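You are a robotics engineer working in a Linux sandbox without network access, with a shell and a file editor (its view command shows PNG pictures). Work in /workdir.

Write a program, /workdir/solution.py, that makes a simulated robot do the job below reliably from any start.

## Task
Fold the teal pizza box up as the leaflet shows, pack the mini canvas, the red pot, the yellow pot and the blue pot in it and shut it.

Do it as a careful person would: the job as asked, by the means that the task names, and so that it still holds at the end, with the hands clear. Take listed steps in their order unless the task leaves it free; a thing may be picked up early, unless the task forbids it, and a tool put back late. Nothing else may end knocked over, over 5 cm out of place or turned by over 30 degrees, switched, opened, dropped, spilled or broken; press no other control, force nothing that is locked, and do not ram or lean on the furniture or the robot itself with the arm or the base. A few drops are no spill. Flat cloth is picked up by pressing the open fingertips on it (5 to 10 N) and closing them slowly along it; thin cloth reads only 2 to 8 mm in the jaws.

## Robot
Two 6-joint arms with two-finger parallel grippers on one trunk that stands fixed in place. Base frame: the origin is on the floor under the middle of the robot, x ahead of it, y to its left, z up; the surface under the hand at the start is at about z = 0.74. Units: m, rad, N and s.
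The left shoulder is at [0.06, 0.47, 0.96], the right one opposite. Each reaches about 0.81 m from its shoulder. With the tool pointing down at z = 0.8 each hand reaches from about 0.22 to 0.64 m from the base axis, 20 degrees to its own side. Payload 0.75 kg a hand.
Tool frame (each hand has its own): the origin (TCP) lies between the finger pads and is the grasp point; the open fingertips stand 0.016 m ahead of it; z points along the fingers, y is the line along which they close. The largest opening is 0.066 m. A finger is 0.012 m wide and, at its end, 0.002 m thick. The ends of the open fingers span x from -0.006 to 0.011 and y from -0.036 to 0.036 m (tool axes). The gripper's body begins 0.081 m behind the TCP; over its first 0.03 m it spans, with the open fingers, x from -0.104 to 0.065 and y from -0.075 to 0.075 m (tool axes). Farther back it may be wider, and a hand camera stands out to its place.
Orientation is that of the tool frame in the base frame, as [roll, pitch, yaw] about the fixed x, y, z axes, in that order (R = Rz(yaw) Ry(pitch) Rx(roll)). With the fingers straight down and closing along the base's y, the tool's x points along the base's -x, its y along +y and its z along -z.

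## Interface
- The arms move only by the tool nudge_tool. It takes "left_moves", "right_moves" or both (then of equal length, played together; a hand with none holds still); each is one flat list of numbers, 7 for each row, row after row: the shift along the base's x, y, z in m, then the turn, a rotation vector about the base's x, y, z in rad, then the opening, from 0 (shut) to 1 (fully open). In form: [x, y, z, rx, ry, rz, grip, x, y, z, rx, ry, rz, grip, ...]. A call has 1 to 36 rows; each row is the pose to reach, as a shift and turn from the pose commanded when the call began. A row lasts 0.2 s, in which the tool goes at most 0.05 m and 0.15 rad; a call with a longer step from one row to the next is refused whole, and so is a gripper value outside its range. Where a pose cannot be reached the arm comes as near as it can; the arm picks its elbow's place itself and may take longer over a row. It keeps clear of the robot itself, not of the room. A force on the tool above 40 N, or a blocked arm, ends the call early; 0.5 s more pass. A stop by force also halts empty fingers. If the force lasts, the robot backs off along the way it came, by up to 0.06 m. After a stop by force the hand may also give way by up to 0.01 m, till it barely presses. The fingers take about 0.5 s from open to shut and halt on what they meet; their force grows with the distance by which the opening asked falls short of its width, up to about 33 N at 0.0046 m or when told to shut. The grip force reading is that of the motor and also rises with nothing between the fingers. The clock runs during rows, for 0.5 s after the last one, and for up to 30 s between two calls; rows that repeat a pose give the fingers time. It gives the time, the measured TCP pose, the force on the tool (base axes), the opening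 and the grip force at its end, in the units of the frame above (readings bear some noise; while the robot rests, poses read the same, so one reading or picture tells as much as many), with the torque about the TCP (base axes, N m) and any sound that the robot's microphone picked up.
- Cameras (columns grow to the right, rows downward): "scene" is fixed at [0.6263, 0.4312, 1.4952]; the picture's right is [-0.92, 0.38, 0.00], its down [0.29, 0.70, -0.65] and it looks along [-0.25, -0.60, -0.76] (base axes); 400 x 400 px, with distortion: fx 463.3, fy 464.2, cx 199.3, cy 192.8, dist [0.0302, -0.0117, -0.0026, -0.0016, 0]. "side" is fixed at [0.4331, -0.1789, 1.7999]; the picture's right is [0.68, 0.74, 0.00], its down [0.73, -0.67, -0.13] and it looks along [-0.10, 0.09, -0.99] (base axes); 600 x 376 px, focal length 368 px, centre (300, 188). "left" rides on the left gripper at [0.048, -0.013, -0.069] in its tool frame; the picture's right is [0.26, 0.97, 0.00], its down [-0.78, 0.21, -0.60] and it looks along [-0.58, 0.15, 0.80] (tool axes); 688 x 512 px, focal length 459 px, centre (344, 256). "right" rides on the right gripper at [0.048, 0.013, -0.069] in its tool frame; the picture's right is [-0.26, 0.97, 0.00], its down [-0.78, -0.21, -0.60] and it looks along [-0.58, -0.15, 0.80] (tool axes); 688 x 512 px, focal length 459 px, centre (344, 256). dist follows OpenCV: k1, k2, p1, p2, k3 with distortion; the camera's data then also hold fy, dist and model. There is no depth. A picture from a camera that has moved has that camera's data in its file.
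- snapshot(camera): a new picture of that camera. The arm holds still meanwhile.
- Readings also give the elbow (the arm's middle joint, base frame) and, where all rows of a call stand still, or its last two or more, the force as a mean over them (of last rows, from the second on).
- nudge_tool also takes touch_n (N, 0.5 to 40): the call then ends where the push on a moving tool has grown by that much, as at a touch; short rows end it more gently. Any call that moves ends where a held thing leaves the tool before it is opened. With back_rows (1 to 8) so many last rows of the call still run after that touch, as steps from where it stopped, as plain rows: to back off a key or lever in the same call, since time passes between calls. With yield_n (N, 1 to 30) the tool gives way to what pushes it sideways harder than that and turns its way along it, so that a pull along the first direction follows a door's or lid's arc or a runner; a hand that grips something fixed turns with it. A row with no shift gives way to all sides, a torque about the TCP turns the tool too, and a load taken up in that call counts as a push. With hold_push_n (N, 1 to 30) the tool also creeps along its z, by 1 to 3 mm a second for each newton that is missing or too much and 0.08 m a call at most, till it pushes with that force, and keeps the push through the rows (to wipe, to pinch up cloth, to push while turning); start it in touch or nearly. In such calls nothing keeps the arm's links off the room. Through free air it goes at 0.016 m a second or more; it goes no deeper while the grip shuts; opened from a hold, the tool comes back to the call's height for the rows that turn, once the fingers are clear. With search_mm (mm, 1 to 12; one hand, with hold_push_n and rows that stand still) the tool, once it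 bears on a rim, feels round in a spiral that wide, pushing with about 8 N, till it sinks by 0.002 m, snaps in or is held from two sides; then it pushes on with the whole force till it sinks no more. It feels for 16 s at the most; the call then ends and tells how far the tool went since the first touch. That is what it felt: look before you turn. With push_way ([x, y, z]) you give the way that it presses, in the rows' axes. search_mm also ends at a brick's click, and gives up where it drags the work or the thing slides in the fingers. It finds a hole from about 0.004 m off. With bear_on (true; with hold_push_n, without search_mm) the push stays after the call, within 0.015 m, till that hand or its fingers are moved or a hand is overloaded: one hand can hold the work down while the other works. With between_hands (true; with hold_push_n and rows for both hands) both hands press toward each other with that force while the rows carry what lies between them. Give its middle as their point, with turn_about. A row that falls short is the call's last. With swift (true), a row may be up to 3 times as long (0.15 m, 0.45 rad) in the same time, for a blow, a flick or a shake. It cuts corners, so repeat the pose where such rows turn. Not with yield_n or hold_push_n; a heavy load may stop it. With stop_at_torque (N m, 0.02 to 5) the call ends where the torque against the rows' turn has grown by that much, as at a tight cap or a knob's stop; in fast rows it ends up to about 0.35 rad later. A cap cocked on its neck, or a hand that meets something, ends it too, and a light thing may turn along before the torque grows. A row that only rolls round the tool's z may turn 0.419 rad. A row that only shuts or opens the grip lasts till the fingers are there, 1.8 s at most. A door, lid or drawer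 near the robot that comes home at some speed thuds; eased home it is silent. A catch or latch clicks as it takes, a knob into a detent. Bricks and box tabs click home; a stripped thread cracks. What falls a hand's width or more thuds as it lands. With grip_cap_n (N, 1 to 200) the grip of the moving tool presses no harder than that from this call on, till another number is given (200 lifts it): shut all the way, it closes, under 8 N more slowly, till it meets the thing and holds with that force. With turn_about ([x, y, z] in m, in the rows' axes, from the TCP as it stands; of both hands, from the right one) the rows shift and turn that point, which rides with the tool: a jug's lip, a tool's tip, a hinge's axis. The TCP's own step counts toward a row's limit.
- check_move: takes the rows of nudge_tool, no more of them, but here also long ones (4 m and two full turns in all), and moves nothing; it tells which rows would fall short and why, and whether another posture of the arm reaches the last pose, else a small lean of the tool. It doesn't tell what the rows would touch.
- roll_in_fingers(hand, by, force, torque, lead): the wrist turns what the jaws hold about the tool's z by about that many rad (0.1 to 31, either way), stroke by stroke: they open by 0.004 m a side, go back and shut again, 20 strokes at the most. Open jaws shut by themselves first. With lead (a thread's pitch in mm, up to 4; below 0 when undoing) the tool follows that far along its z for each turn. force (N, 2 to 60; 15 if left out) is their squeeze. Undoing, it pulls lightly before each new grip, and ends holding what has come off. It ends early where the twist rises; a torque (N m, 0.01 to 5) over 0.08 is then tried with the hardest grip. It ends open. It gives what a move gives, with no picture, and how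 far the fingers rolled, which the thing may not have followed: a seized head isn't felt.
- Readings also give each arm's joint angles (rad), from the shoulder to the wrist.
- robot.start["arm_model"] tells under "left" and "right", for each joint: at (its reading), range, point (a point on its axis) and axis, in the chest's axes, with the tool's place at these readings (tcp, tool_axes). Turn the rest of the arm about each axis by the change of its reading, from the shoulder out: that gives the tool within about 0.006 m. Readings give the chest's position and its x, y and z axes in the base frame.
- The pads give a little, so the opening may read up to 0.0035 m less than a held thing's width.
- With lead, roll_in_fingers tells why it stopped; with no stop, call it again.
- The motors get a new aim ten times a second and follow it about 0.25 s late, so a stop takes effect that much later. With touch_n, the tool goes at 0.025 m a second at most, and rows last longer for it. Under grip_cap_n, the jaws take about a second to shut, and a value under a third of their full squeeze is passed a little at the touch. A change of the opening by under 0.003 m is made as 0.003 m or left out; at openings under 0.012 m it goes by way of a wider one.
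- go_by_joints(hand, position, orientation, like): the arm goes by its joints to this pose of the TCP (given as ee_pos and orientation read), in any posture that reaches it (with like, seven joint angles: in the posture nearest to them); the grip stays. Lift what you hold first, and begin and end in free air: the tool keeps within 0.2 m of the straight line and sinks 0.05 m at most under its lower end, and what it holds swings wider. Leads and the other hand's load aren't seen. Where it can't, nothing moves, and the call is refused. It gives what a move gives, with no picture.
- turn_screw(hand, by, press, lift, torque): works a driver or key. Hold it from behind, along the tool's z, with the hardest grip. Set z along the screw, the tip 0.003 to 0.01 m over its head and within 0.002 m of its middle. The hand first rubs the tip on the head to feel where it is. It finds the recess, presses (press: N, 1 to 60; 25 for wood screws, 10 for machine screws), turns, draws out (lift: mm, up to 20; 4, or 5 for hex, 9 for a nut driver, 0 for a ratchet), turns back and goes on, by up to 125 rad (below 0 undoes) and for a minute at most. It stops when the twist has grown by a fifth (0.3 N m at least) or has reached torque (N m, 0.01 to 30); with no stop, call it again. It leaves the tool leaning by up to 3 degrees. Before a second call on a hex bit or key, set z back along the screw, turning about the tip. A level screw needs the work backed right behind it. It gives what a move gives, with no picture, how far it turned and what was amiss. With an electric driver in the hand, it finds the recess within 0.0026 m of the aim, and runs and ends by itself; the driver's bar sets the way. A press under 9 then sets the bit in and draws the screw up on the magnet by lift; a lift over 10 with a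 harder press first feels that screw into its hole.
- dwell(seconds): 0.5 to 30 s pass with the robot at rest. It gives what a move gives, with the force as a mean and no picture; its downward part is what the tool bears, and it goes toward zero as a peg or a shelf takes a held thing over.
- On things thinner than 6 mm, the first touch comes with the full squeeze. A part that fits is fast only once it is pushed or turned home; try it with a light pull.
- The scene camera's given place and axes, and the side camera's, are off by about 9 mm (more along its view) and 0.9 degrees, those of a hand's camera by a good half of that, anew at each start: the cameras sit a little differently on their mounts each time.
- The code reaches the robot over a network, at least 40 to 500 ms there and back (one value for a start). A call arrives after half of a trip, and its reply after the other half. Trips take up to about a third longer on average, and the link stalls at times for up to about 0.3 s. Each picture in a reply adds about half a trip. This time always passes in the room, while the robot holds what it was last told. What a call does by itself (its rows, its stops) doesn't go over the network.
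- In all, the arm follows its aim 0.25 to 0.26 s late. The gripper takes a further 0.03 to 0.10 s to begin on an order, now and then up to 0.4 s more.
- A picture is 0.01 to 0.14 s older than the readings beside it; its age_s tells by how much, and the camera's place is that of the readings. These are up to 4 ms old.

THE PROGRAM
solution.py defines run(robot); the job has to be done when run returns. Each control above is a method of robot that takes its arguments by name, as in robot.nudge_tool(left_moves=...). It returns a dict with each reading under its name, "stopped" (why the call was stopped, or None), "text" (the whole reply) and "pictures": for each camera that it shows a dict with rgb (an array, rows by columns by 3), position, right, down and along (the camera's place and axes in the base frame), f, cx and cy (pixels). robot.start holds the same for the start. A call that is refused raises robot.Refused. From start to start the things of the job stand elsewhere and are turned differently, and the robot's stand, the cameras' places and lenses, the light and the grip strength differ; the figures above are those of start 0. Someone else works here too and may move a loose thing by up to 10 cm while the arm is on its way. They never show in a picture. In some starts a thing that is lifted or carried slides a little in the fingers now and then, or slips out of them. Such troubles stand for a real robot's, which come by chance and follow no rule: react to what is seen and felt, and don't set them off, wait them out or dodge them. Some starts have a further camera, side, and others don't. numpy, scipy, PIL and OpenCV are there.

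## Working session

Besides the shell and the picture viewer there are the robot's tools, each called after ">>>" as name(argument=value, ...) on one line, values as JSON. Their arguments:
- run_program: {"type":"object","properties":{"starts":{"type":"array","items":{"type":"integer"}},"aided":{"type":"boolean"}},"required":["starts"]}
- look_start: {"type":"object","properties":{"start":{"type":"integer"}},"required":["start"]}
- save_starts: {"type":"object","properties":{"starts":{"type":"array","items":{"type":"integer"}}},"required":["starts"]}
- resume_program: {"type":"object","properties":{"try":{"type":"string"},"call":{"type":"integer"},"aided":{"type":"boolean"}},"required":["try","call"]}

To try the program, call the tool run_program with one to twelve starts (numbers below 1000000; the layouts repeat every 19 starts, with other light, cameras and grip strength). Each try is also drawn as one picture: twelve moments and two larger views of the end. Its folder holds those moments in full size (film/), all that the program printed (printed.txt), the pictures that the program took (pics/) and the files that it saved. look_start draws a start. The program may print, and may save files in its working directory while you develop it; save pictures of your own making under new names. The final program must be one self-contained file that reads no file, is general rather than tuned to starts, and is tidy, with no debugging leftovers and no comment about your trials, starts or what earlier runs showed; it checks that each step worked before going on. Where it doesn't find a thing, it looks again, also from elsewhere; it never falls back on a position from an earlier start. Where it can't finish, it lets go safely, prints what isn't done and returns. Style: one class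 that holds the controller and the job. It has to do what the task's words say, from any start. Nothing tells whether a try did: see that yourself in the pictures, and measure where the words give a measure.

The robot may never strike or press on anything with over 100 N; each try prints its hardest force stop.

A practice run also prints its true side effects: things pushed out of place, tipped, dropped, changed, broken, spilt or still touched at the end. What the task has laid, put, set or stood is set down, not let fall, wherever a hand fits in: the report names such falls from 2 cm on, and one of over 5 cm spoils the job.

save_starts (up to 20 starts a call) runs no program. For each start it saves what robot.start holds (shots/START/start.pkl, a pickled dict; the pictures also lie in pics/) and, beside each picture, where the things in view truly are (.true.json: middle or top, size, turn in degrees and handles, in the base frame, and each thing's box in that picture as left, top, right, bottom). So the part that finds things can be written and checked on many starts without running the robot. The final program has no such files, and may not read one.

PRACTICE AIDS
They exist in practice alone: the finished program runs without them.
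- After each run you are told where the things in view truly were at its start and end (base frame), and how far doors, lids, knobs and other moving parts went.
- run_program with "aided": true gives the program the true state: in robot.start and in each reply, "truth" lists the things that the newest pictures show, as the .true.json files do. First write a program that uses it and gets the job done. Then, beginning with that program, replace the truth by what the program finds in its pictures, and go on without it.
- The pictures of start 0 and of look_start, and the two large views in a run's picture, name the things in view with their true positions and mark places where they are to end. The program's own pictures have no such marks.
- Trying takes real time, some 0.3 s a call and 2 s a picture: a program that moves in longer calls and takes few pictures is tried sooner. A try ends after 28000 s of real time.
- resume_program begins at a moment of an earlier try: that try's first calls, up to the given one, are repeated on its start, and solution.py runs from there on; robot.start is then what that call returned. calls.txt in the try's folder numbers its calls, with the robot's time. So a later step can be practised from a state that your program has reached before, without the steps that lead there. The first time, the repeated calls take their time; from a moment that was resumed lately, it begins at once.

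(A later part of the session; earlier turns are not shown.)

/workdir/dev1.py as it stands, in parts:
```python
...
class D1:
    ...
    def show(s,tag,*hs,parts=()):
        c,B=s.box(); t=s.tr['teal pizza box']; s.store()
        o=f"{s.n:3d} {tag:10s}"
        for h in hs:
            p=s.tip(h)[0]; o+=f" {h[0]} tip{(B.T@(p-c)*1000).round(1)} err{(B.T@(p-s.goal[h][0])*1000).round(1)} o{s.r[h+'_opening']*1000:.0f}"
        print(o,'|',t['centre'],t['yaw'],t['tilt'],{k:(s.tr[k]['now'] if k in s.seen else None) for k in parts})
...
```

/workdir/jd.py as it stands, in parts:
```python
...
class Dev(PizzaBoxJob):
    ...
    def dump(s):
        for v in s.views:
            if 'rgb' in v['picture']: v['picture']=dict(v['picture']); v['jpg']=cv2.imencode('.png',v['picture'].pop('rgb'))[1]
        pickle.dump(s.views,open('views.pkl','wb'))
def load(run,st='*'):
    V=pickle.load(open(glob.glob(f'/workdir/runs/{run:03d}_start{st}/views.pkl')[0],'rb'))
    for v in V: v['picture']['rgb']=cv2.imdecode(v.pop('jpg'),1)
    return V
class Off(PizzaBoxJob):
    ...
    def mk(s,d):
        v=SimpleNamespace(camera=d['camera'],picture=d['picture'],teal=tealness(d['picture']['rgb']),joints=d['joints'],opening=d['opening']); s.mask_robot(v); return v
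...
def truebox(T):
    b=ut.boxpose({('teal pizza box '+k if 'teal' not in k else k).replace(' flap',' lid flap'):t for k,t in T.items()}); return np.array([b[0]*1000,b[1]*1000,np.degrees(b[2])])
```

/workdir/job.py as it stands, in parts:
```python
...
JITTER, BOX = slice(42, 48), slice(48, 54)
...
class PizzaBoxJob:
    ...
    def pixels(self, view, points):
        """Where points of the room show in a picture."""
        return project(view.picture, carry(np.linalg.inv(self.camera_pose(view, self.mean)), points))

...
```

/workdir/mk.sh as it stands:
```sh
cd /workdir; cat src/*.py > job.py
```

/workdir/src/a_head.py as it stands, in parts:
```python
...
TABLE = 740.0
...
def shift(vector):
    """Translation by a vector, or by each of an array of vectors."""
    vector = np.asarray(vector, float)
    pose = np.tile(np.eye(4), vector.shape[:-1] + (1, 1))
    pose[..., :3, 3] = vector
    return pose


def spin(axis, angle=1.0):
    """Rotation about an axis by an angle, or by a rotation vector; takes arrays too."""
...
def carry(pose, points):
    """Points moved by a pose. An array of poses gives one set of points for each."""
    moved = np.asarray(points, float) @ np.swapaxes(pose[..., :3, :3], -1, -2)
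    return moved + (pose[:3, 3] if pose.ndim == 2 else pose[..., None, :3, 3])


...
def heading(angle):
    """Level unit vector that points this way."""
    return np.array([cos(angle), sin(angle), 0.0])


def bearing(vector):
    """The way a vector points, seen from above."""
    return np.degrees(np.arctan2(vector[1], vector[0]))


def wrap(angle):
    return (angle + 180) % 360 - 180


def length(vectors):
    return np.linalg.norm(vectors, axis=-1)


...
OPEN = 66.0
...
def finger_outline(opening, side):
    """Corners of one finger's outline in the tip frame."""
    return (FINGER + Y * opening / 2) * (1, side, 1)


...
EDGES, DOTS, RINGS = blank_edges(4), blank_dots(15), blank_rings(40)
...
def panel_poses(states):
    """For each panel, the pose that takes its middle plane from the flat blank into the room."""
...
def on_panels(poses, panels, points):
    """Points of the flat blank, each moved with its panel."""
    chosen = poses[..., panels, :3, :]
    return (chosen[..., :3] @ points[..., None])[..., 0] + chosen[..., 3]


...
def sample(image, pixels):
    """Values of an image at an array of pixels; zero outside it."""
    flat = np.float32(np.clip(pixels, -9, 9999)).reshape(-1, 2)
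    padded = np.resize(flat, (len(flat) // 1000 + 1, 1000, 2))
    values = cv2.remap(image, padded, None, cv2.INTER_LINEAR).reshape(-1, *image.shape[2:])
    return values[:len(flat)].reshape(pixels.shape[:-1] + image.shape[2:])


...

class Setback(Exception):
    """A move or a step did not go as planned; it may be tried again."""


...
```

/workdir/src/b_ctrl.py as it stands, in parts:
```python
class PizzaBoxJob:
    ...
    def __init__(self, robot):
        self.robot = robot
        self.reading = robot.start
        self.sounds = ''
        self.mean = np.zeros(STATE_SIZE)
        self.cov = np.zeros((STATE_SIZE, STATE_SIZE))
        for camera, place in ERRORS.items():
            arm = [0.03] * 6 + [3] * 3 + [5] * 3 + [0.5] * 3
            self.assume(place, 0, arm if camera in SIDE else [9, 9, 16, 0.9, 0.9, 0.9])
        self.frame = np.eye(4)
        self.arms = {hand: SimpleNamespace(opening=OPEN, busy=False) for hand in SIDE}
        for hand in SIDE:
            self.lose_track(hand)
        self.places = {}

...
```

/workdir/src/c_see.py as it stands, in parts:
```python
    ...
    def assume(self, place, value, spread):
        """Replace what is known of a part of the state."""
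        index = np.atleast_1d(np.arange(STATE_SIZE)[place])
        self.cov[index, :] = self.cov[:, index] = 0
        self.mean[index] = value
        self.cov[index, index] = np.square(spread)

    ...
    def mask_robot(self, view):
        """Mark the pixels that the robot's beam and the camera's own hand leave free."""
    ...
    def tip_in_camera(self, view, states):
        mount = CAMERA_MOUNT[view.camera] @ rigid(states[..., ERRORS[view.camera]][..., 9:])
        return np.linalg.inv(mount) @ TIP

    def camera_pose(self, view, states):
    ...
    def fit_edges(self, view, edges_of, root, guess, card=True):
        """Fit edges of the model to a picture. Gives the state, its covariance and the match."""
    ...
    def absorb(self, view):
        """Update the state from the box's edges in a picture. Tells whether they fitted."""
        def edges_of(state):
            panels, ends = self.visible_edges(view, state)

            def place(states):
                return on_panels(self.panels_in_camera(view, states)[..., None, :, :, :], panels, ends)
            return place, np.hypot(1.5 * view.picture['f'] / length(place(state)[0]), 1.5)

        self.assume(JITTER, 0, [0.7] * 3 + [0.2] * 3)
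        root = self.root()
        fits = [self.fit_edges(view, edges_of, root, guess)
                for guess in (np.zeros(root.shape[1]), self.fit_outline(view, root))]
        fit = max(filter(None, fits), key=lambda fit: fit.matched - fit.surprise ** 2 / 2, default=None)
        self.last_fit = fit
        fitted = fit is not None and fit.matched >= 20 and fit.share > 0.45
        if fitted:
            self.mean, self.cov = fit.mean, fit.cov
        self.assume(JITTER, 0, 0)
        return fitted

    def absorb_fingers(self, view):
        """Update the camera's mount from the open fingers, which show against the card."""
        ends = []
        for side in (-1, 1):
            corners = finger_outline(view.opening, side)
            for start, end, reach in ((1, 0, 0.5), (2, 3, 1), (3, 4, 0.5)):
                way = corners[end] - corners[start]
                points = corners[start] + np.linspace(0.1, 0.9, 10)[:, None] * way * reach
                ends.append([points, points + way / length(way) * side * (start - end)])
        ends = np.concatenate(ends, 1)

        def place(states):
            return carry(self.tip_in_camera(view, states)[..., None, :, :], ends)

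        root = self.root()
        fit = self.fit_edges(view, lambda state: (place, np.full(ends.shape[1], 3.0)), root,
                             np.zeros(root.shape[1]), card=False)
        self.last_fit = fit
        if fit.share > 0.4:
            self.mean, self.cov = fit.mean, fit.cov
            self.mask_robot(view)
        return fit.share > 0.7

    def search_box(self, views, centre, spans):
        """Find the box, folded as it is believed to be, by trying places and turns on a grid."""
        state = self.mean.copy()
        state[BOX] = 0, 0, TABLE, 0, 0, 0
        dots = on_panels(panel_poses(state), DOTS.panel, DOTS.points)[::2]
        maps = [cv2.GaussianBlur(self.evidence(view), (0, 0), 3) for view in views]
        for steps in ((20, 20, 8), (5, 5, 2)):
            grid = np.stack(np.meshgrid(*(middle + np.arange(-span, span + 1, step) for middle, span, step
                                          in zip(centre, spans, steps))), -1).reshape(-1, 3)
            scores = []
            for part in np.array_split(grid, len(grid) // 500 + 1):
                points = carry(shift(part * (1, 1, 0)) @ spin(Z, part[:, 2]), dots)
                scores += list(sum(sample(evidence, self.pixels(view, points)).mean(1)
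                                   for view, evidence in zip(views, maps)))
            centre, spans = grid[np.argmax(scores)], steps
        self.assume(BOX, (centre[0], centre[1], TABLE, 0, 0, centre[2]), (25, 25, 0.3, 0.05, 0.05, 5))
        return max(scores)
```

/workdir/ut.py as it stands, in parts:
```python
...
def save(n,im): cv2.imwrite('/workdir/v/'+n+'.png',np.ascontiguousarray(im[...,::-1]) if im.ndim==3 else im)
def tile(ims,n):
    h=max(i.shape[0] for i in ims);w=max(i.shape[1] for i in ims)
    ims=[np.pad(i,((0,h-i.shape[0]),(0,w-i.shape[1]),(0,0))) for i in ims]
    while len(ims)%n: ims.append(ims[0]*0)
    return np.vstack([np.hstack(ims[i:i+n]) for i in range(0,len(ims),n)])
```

View /workdir/v/a.png

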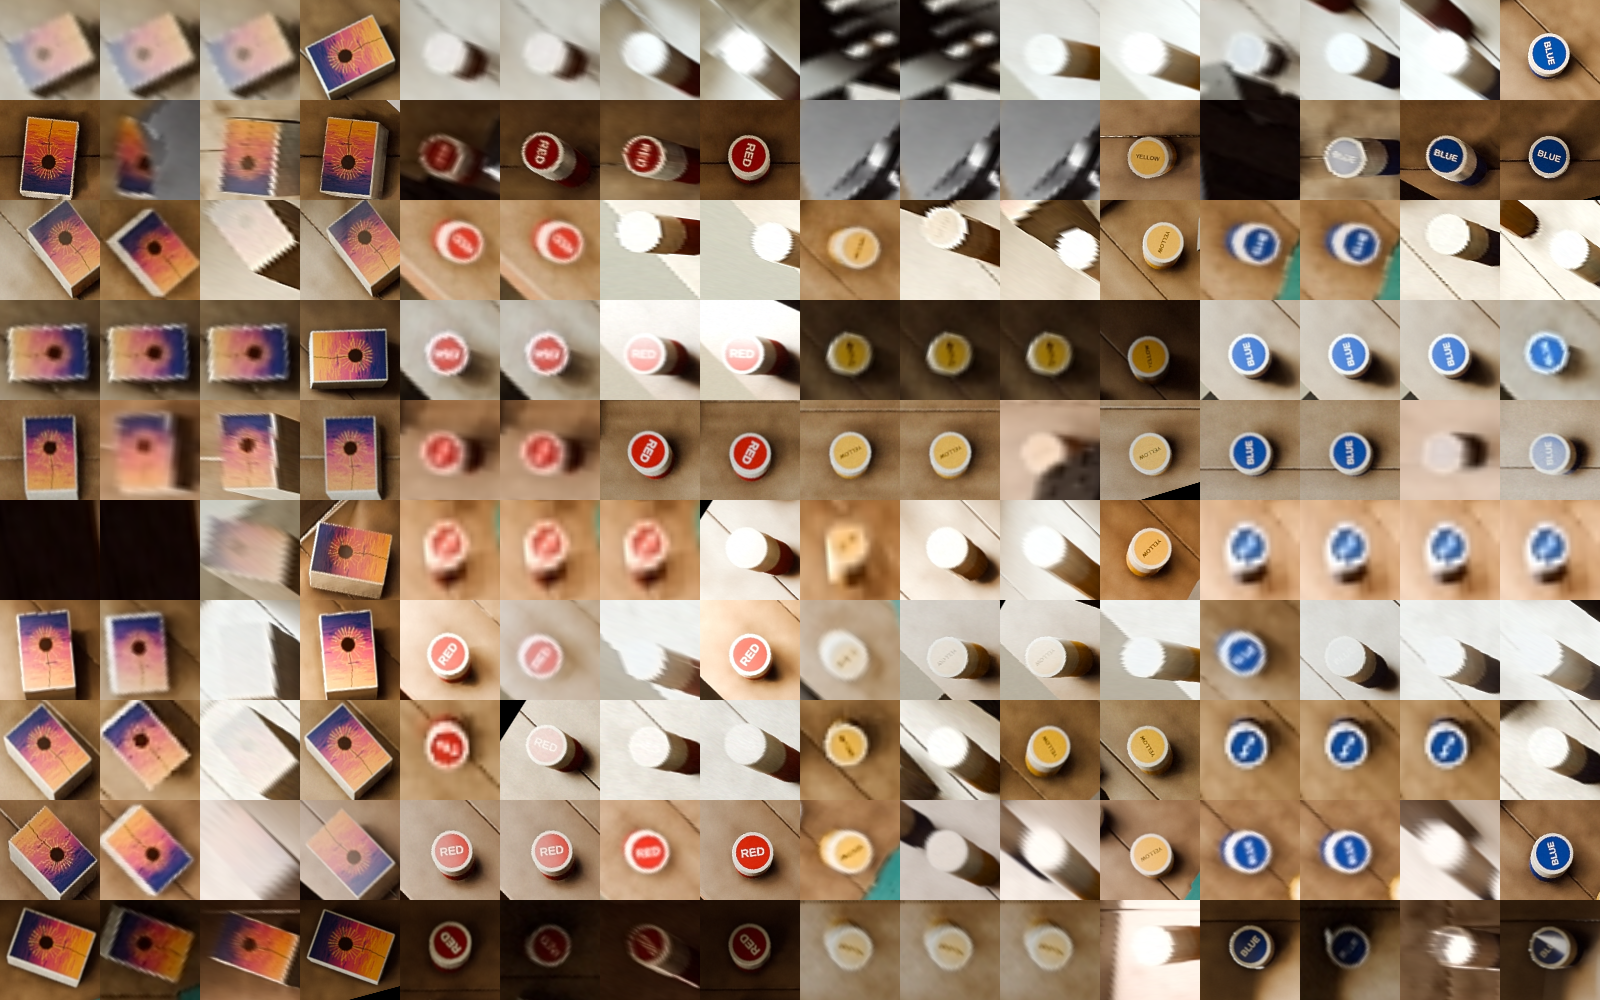

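```bash
cd /workdir; cat > t.py <<'E'
from jd import *
np.set_printoptions(precision=2,suppress=True,linewidth=200)
C=pickle.load(open('v/cal63.pkl','rb')); A=[];PP=[]
for st in C:
    if st==21: continue
    V=load(63,st); s=Off(); s.mean,s.cov=C[st]; T=V[-1]['truth']; tb=truebox(T); m=s.mean[BOX]
    G=shift((m[0],m[1],0))@spin(Z,m[5]-tb[2])@shift((-tb[0],-tb[1],0))
    for d in V[-4:-1]:
        v=s.mk(d); t=T['mini canvas']; g=np.mgrid[-50:51,-40:41]; P=carry(G@shift(np.array(t['centre'])*1000)@spin(Z,t['yaw']),np.stack([g[1],g[0],0*g[0]+9],-1)); u=s.pixels(v,P)
        if sample(v.free,u).mean()>.95: A.append(sample(v.picture['rgb'],u))
ut.save('a',cv2.resize(ut.tile(A,9),None,fx=2,fy=2))
f=np.float32(A); a=(f[...,2]-f[...,1])/(f[...,2]+f[...,1]+8); b=(f[...,0]-f[...,1])/(f[...,0]+f[...,1]+8)
for x in(a,b): print(np.median(x,0)[::4,18:26].mean(1)); print(np.median(x,0)[::4,38:43].mean(1))
E
python3 t.py
```

```text
[-0.29 -0.28 -0.26 -0.1  -0.35 -0.34 -0.3  -0.27 -0.21 -0.1  -0.07 -0.01  0.11  0.    0.12  0.16  0.2   0.27  0.25  0.26  0.27  0.25 -0.08 -0.21 -0.21 -0.21]
[-0.3  -0.28 -0.27 -0.11 -0.39 -0.33 -0.32 -0.26 -0.19 -0.18 -0.19 -0.17 -0.24 -0.22 -0.22 -0.24 -0.17 -0.07  0.08  0.25  0.26  0.25 -0.07 -0.22 -0.22 -0.21]
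[ 0.21  0.23  0.24  0.08  0.19  0.19  0.21  0.22  0.25  0.31  0.32  0.35  0.39  0.32  0.39  0.39  0.35  0.2   0.16  0.12  0.04 -0.02  0.06  0.16  0.16  0.15]
[ 0.2   0.22  0.25  0.08  0.2   0.19  0.19  0.22  0.25  0.23  0.24  0.24  0.25  0.26  0.26  0.29  0.25  0.27  0.24  0.14  0.03 -0.02  0.08  0.16  0.15  0.14]
```

View /workdir/v/a.png

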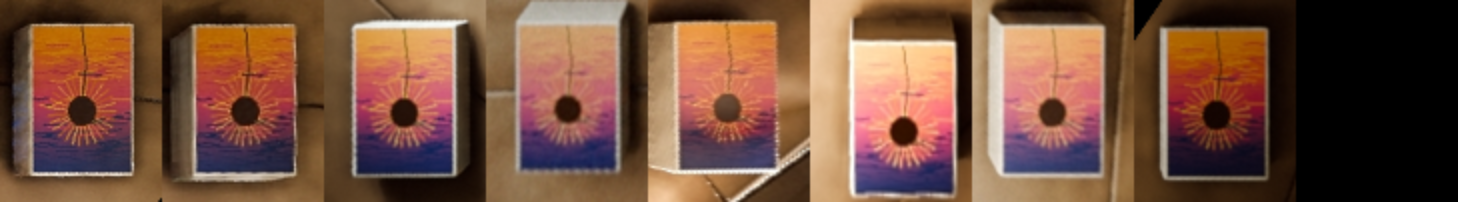

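```bash
cd /workdir; python3 - <<'E'
p='/workdir/src/a_head.py'; t=open(p).read()
t=t.replace('''class Setback(''','''# The things to pack, in their order: width across the grip, height, and a pot's colour
# (as the logarithm of red, green and blue against its white rim).
Thing = namedtuple('Thing', 'width height colour')
THINGS = {'mini canvas': Thing(52, 18, None), 'red pot': Thing(41, 20, (0, -1, -1)),
          'yellow pot': Thing(41, 20, (0, -0.2, -1)), 'blue pot': Thing(41, 20, (-1, -0.5, 0))}


def spot_pot(top, usable, colour):
    """Find a disc of this colour in a white ring, in a top view with 1 mm to the pixel."""
    light = np.log(cv2.GaussianBlur(top, (0, 0), 0.8) + 10)
    ways = [heading(angle)[:2] for angle in range(0, 360, 20)]
    ring, disc = (np.array([np.roll(light, np.int32(np.round(-radius * way)), (0, 1)) for way in ways])
                  for radius in (19, 15))
    tint = (disc - ring).mean(0)
    tint -= tint.mean(-1, keepdims=True)
    wanted = np.subtract(colour, np.mean(colour))
    alike = tint @ wanted / (length(tint) * length(wanted) + 0.01)
    contrast = (ring - disc)[..., np.argmin(colour)]
    score = np.sort(contrast, 0)[2:7].mean(0) * (alike > 0.88) * usable
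    peak = np.unravel_index(cv2.GaussianBlur(score, (0, 0), 1).argmax(), score.shape)
    return score[peak] / 0.18, np.array(peak), 0.0


def canvas_pattern(turn, scale):
    """The painting's purple and red tints in a top view: a sunset from orange to blue."""
    grid = np.moveaxis(np.mgrid[-50:51:scale, -50:51:scale], 0, -1)
    x, y = grid @ heading(turn)[:2], grid @ heading(turn + 90)[:2]
    knots = (-37, -22, -8, 5, 18, 37)
    tints = np.stack([np.interp(y, knots, (-0.35, -0.27, -0.03, 0.12, 0.26, 0.25)),
                      np.interp(y, knots, (0.19, 0.22, 0.33, 0.39, 0.22, -0.04))], -1)
    sun = np.interp(np.hypot(x, y - 6), (8, 11, 20), (1, 0.6, 0))[..., None]
    beyond = np.maximum(abs(x) - 25, abs(y) - 37)[..., None]
    rim = np.clip(0.5 + beyond / 2, 0, 1)
    tints = (tints * (1 - sun) + sun * (-0.24, 0.25)) * (1 - rim) + rim * (-0.15, 0.12)
    return np.float32(tints), np.float32(beyond[..., 0] < 6)


def spot_canvas(top, usable):
    """Find the painting and its turn in a top view with 1 mm to the pixel."""
    red, green, blue = np.moveaxis(cv2.GaussianBlur(top, (0, 0), 1), -1, 0)
    tints = np.stack([(blue - green) / (blue + green + 8), (red - green) / (red + green + 8)], -1)
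    tints = cv2.copyMakeBorder(tints, 50, 50, 50, 50, cv2.BORDER_REPLICATE)
    low, size, turns = np.zeros(2, int), usable.shape, np.arange(0, 360, 12)
    for scale in (2, 1):
        rows, columns = (slice(start, start + span + 100, scale) for start, span in zip(low, size))
        scores = []
        for turn in turns:
            pattern, mask = canvas_pattern(turn, scale)
            score = cv2.matchTemplate(tints[rows, columns], pattern, cv2.TM_CCOEFF_NORMED, mask=mask)
            here = usable[rows, columns][:score.shape[0], :score.shape[1]]
            scores.append(np.where(abs(score) <= 1, score, 0) * here)
        best, *cell = np.unravel_index(np.argmax(scores), np.shape(scores))
        peak, turn = low + np.array(cell) * scale, turns[best]
        low, size, turns = np.maximum(peak - 4, 0), (9, 9), turn + np.arange(-12, 13, 2)
    return np.max(scores) / 0.65, peak, turn


class Setback(''')
open(p,'w').write(t)
p='/workdir/src/c_see.py'; t=open(p).read()
a=t.index('    def absorb_fingers'); 
t=t[:a]+'''    def absorb_fingers(self, view):
        """Learn how the camera sits from the open fingers, once card has shown all round them."""
        arm = self.arms[view.camera]
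        if arm.sighted or view.opening < OPEN - 1:
            return
        arm.backdrop = np.maximum(arm.backdrop, view.teal)
        ends = []
        for side in (-1, 1):
            corners = finger_outline(view.opening, side)
            for start, end, reach in ((1, 0, 0.5), (2, 3, 1), (3, 4, 0.5)):
                way = corners[end] - corners[start]
                points = corners[start] + np.linspace(0.1, 0.9, 10)[:, None] * way * reach
                ends.append([points, points + way / length(way) * side * (start - end)])
        ends = np.concatenate(ends, 1)

        def place(states):
            return carry(self.tip_in_camera(view, states)[..., None, :, :], ends)

        root = self.root()
        fit = self.fit_edges(SimpleNamespace(picture=view.picture, teal=arm.backdrop),
                             lambda state: (place, np.full(ends.shape[1], 3.0)), root,
                             np.zeros(root.shape[1]), card=False)
        if fit.share > 0.8:
            self.mean, self.cov, arm.sighted = fit.mean, fit.cov, True
            self.mask_robot(view)

    def search_box(self, views, centre, spans):
        """The likeliest places and turns of the box, folded as it is believed to be."""
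        state = self.mean.copy()
        state[BOX] = 0, 0, TABLE, 0, 0, 0
        dots = on_panels(panel_poses(state), DOTS.panel, DOTS.points)[::2]
        maps = [cv2.GaussianBlur(self.evidence(view), (0, 0), 3) for view in views]

        def ranked(middle, reach, steps):
            axes = (mid + np.arange(-span, span + 1, step) for mid, span, step in zip(middle, reach, steps))
            grid = np.stack(np.meshgrid(*axes), -1).reshape(-1, 3)
            scores = []
            for part in np.array_split(grid, len(grid) // 500 + 1):
                points = carry(shift(part * (1, 1, 0)) @ spin(Z, part[:, 2]), dots)
                scores += list(sum(sample(evidence, self.pixels(view, points)).mean(1)
                                   for view, evidence in zip(views, maps)))
            return grid[np.argsort(scores)[::-1]]

        places, rest = [], ranked(centre, spans, (20, 20, 8))
        while len(rest) and len(places) < 4:
            places.append(ranked(rest[0], (20, 20, 8), (5, 5, 2))[0])
            rest = rest[abs(wrap(rest[:, 2] - rest[0, 2])) > 28]
        return places

    def suppose_box(self, place):
        self.assume(BOX, (place[0], place[1], TABLE, 0, 0, place[2]), (25, 25, 0.3, 0.05, 0.05, 6))

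    def choose_place(self, places, views):
        """Adopt the place of the box under which most edges fit. Tells whether enough do."""
        before, outcomes = (self.mean, self.cov), []
        for place in places:
            self.mean, self.cov = before[0].copy(), before[1].copy()
            self.suppose_box(place)
            outcomes.append((sum(self.absorb(view) for view in views), self.mean, self.cov))
        matched, *after = max(outcomes, key=lambda outcome: outcome[0])
        self.mean, self.cov = after if matched > 60 * len(views) else before
        return matched > 60 * len(views)

    def spot(self, view, name, near=None):
        """Pose of the middle of a thing's top in a picture, or None if it doesn't show."""
        thing = THINGS[name]
        low, size = ((190, -280), (540, 780)) if near is None else (near[:2] - 150, (300, 300))
        x, y = np.mgrid[:size[0], :size[1]] + np.reshape(low, (2, 1, 1))
        points = np.stack([x, y, np.full(x.shape, TABLE + thing.height)], -1)
        pixels = self.pixels(view, points)
        top = sample(np.float32(view.picture['rgb']), pixels)
        sharp = length(points - self.camera_pose(view, self.mean)[:3, 3]) < 1.2 * view.picture['f']
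        usable = cv2.erode(np.uint8(sample(view.free, pixels) * sharp > 0.9), np.ones((29, 29), np.uint8),
                           borderValue=0)
        score, cell, turn = spot_pot(top, usable, thing.colour) if thing.colour else spot_canvas(top, usable)
        self.last_score = score
        return shift(points[tuple(cell)]) @ spin(Z, turn) if score > 1 else None
'''
t=t.replace('''        """Update the state from the box's edges in a picture. Tells whether they fitted."""''','''        """Update the state from the box's edges in a picture. Gives how many points fitted."""''')
t=t.replace("fit.share > 0.45","fit.share > 0.5").replace("        return fitted\n","        return fit.matched if fitted else 0\n")
open(p,'w').write(t)
p='/workdir/src/b_ctrl.py'; t=open(p).read()
t=t.replace("SimpleNamespace(opening=OPEN, busy=False)","SimpleNamespace(opening=OPEN, busy=False, sighted=False, backdrop=-1.0)\n                    ")
open(p,'w').write(t)
E
sh mk.sh; cat > cal.py <<'E'
from jd import *
np.set_printoptions(precision=1,suppress=True,linewidth=200)
OUT={}
for st in (19,20,21,22,23,26,29,31,32,33):
    V=load(63,st); s=Off(); k=[i for i,v in enumerate(V) if v['camera']=='scene'][-1]; T=V[-1]['truth']; tb=truebox(T); t0=time.time()
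    P=s.search_box([s.mk(d) for d in V[:k+1] if d['camera']!='side'],(400,-100,0),(200,240,176)); W=[s.mk(d) for d in V[k+1:k+3]]
    for v in W: s.absorb_fingers(v)
    o=f"{[int(wrap(p[2]-tb[2])) for p in P]} {s.choose_place(P,W)} "
    for d in V[k+3:]:
        v=s.mk(d); s.absorb_fingers(v); o+='+' if s.absorb(v) else '-'
    m=s.mean[BOX]; print(st,o,[a.sighted for a in s.arms.values()],m[:2]-tb[:2],round(wrap(m[5]-tb[2]),1),f'{time.time()-t0:.0f}s'); OUT[st]=(s.mean,s.cov)
    G=shift((m[0],m[1],0))@spin(Z,m[5]-tb[2])@shift((-tb[0],-tb[1],0)); o='    '; t0=time.time()
    for nm in THINGS:
        c=carry(G,np.array(T[nm]['centre'])*1000); o+=f' |{nm[:3]}'
        for d in [V[k+1],V[k+9]]+V[-4:]:
            p=s.spot(s.mk(d),nm); o+=f' {s.last_score:.1f}'
            if p is not None: o+=f"({length(p[:2,3]-c[:2]):.0f}"+(f",{wrap(bearing(p[:3,0])-T[nm]['yaw']):.0f})" if nm[0]=='m' else ')')
    print(o,f'{time.time()-t0:.0f}s')
pickle.dump(OUT,open('v/cal63.pkl','wb'))
E
python3 cal.py
```

```text
19 [1, 177, -18, 29] True +++++++++++++++--- [True, True] [-0.5  0.5] 0.7 8s
     |min 1.0(399,-102) 1.0 1.4(2,0) 1.0(470,-74) 1.0(442,-72) 1.4(3,0) |red 0.0 0.1 1.5(20) 0.1 -0.0 -0.0 |yel 2.1(37) -0.0 0.2 0.3 -0.0 0.2 |blu 0.0 0.1 11.1(1) 0.3 -0.0 0.2 12s
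20 [0, -179, -159, 24] True ++++++++++++++++-+ [True, True] [-4.8  0.2] 0.2 7s
     |min 1.0 0.9 1.0 1.4(1,0) 1.4(2,2) 1.0 |red 0.1 0.2 0.0 10.0(0) 0.0 0.1 |yel 0.0 0.0 0.0 0.7 4.0(1) -0.0 |blu 0.3 0.3 0.3 12.4(0) 0.3 0.3 13s
21 [173, 0, -28, 19] True +++++++++++++++--+ [True, True] [-2.9 -1.2] -0.6 8s
     |min 1.0 1.0 1.1(3,0) 1.3(2,-2) 1.0(173,-14) 1.0(394,114) |red 0.0 0.8 0.1 0.1 -0.0 0.0 |yel -0.0 -0.0 0.8 2.6(1) 0.6 0.0 |blu 0.2 1.3(21) 5.5(2) 0.0 -0.0 -0.0 14s
22 [-2, -28, -54, 175] False ------------------ [True, True] [-294.1  191.5] -118.8 6s
     |min 1.0 1.2(550,2) 1.4(545,-2) 0.9 1.0 1.0(536,174) |red 1.8(241) 0.1 0.0 -0.0 0.0 0.0 |yel 0.0 0.5 0.1 -0.0 0.0 7.7(657) |blu 0.0 0.5 0.4 -0.0 0.0 0.2 13s
23 [0, -178, 21, 157] True +++++++++++++++--+ [True, True] [-2.5  1.1] -0.1 7s
     |min 0.9 0.9 0.9 1.3(1,0) 0.9 0.9 |red 0.7 0.1 7.1(1) 5.9(2) -0.0 0.1 |yel 0.0 -0.0 1.0(112) 2.1(2) 0.1 0.0 |blu 0.5 0.3 0.3 0.2 0.9 0.5 13s
26 [-1, 178, -25, 150] True +++++++++++++++--+ [True, True] [ 1.7 -0.9] 0.2 8s
     |min 0.9 0.9 0.9 1.4(1,2) 1.0 1.0 |red 0.0 0.2 5.9(0) 0.0 -0.0 0.0 |yel 3.3(36) 0.0 2.8(1) 0.3 0.3 0.7 |blu 0.3 0.3 0.0 0.0 -0.0 0.3 13s
29 [0, -179, -25, 22] True ++++++++++++++---+ [True, True] [-2.8  2.6] 1.2 8s
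     |min 1.0 0.9 1.0(114,142) 1.2(12,0) 1.0 0.9 |red 0.6 1.4(210) 0.8 2.2(8) 0.3 1.2(214) |yel 2.3(37) -0.0 0.3 0.3 0.0 -0.0 |blu 0.2 0.4 11.6(6) 12.3(10) 0.0 0.4 11s
31 [0, 178, -27, 20] True +++++++++++++++--+ [True, True] [5.8 2.1] 0.5 6s
     |min 0.9 1.0 1.3(1,1) 1.0 1.0(242,7) 0.9 |red 1.4(37) 0.0 0.2 -0.0 -0.0 0.1 |yel -0.0 -0.0 3.8(1) -0.0 -0.0 3.0(1) |blu 0.3 0.4 0.8 -0.0 -0.0 2.2(1) 11s
32 [0, 174, -25, 22] True +++++++++++++++--+ [True, True] [-4.6  0.5] 0.0 8s
     |min 0.9 0.8 1.4(3,-2) 1.0(325,178) 1.0(321,-180) 1.3(5,0) |red 0.4 0.8 1.4(1) 7.3(2) 0.0 0.6 |yel 3.4(36) 0.3 0.6 0.1 0.0 1.9(1) |blu 0.0 0.3 10.8(1) 0.2 0.0 1.3(2) 13s
33 [0, -178, 21, -154] True +++++++++++++++-++ [True, True] [ 5.8 -1.8] 0.4 8s
     |min 1.3(2,2) 0.9 0.9 1.3(3,2) 1.0 0.9 |red 0.2 0.1 9.0(3) 9.0(2) 0.0 0.1 |yel 0.1 0.0 0.0 0.7 0.6 -0.0 |blu 0.4 0.5 0.2 0.0 0.2 0.3 13s
```

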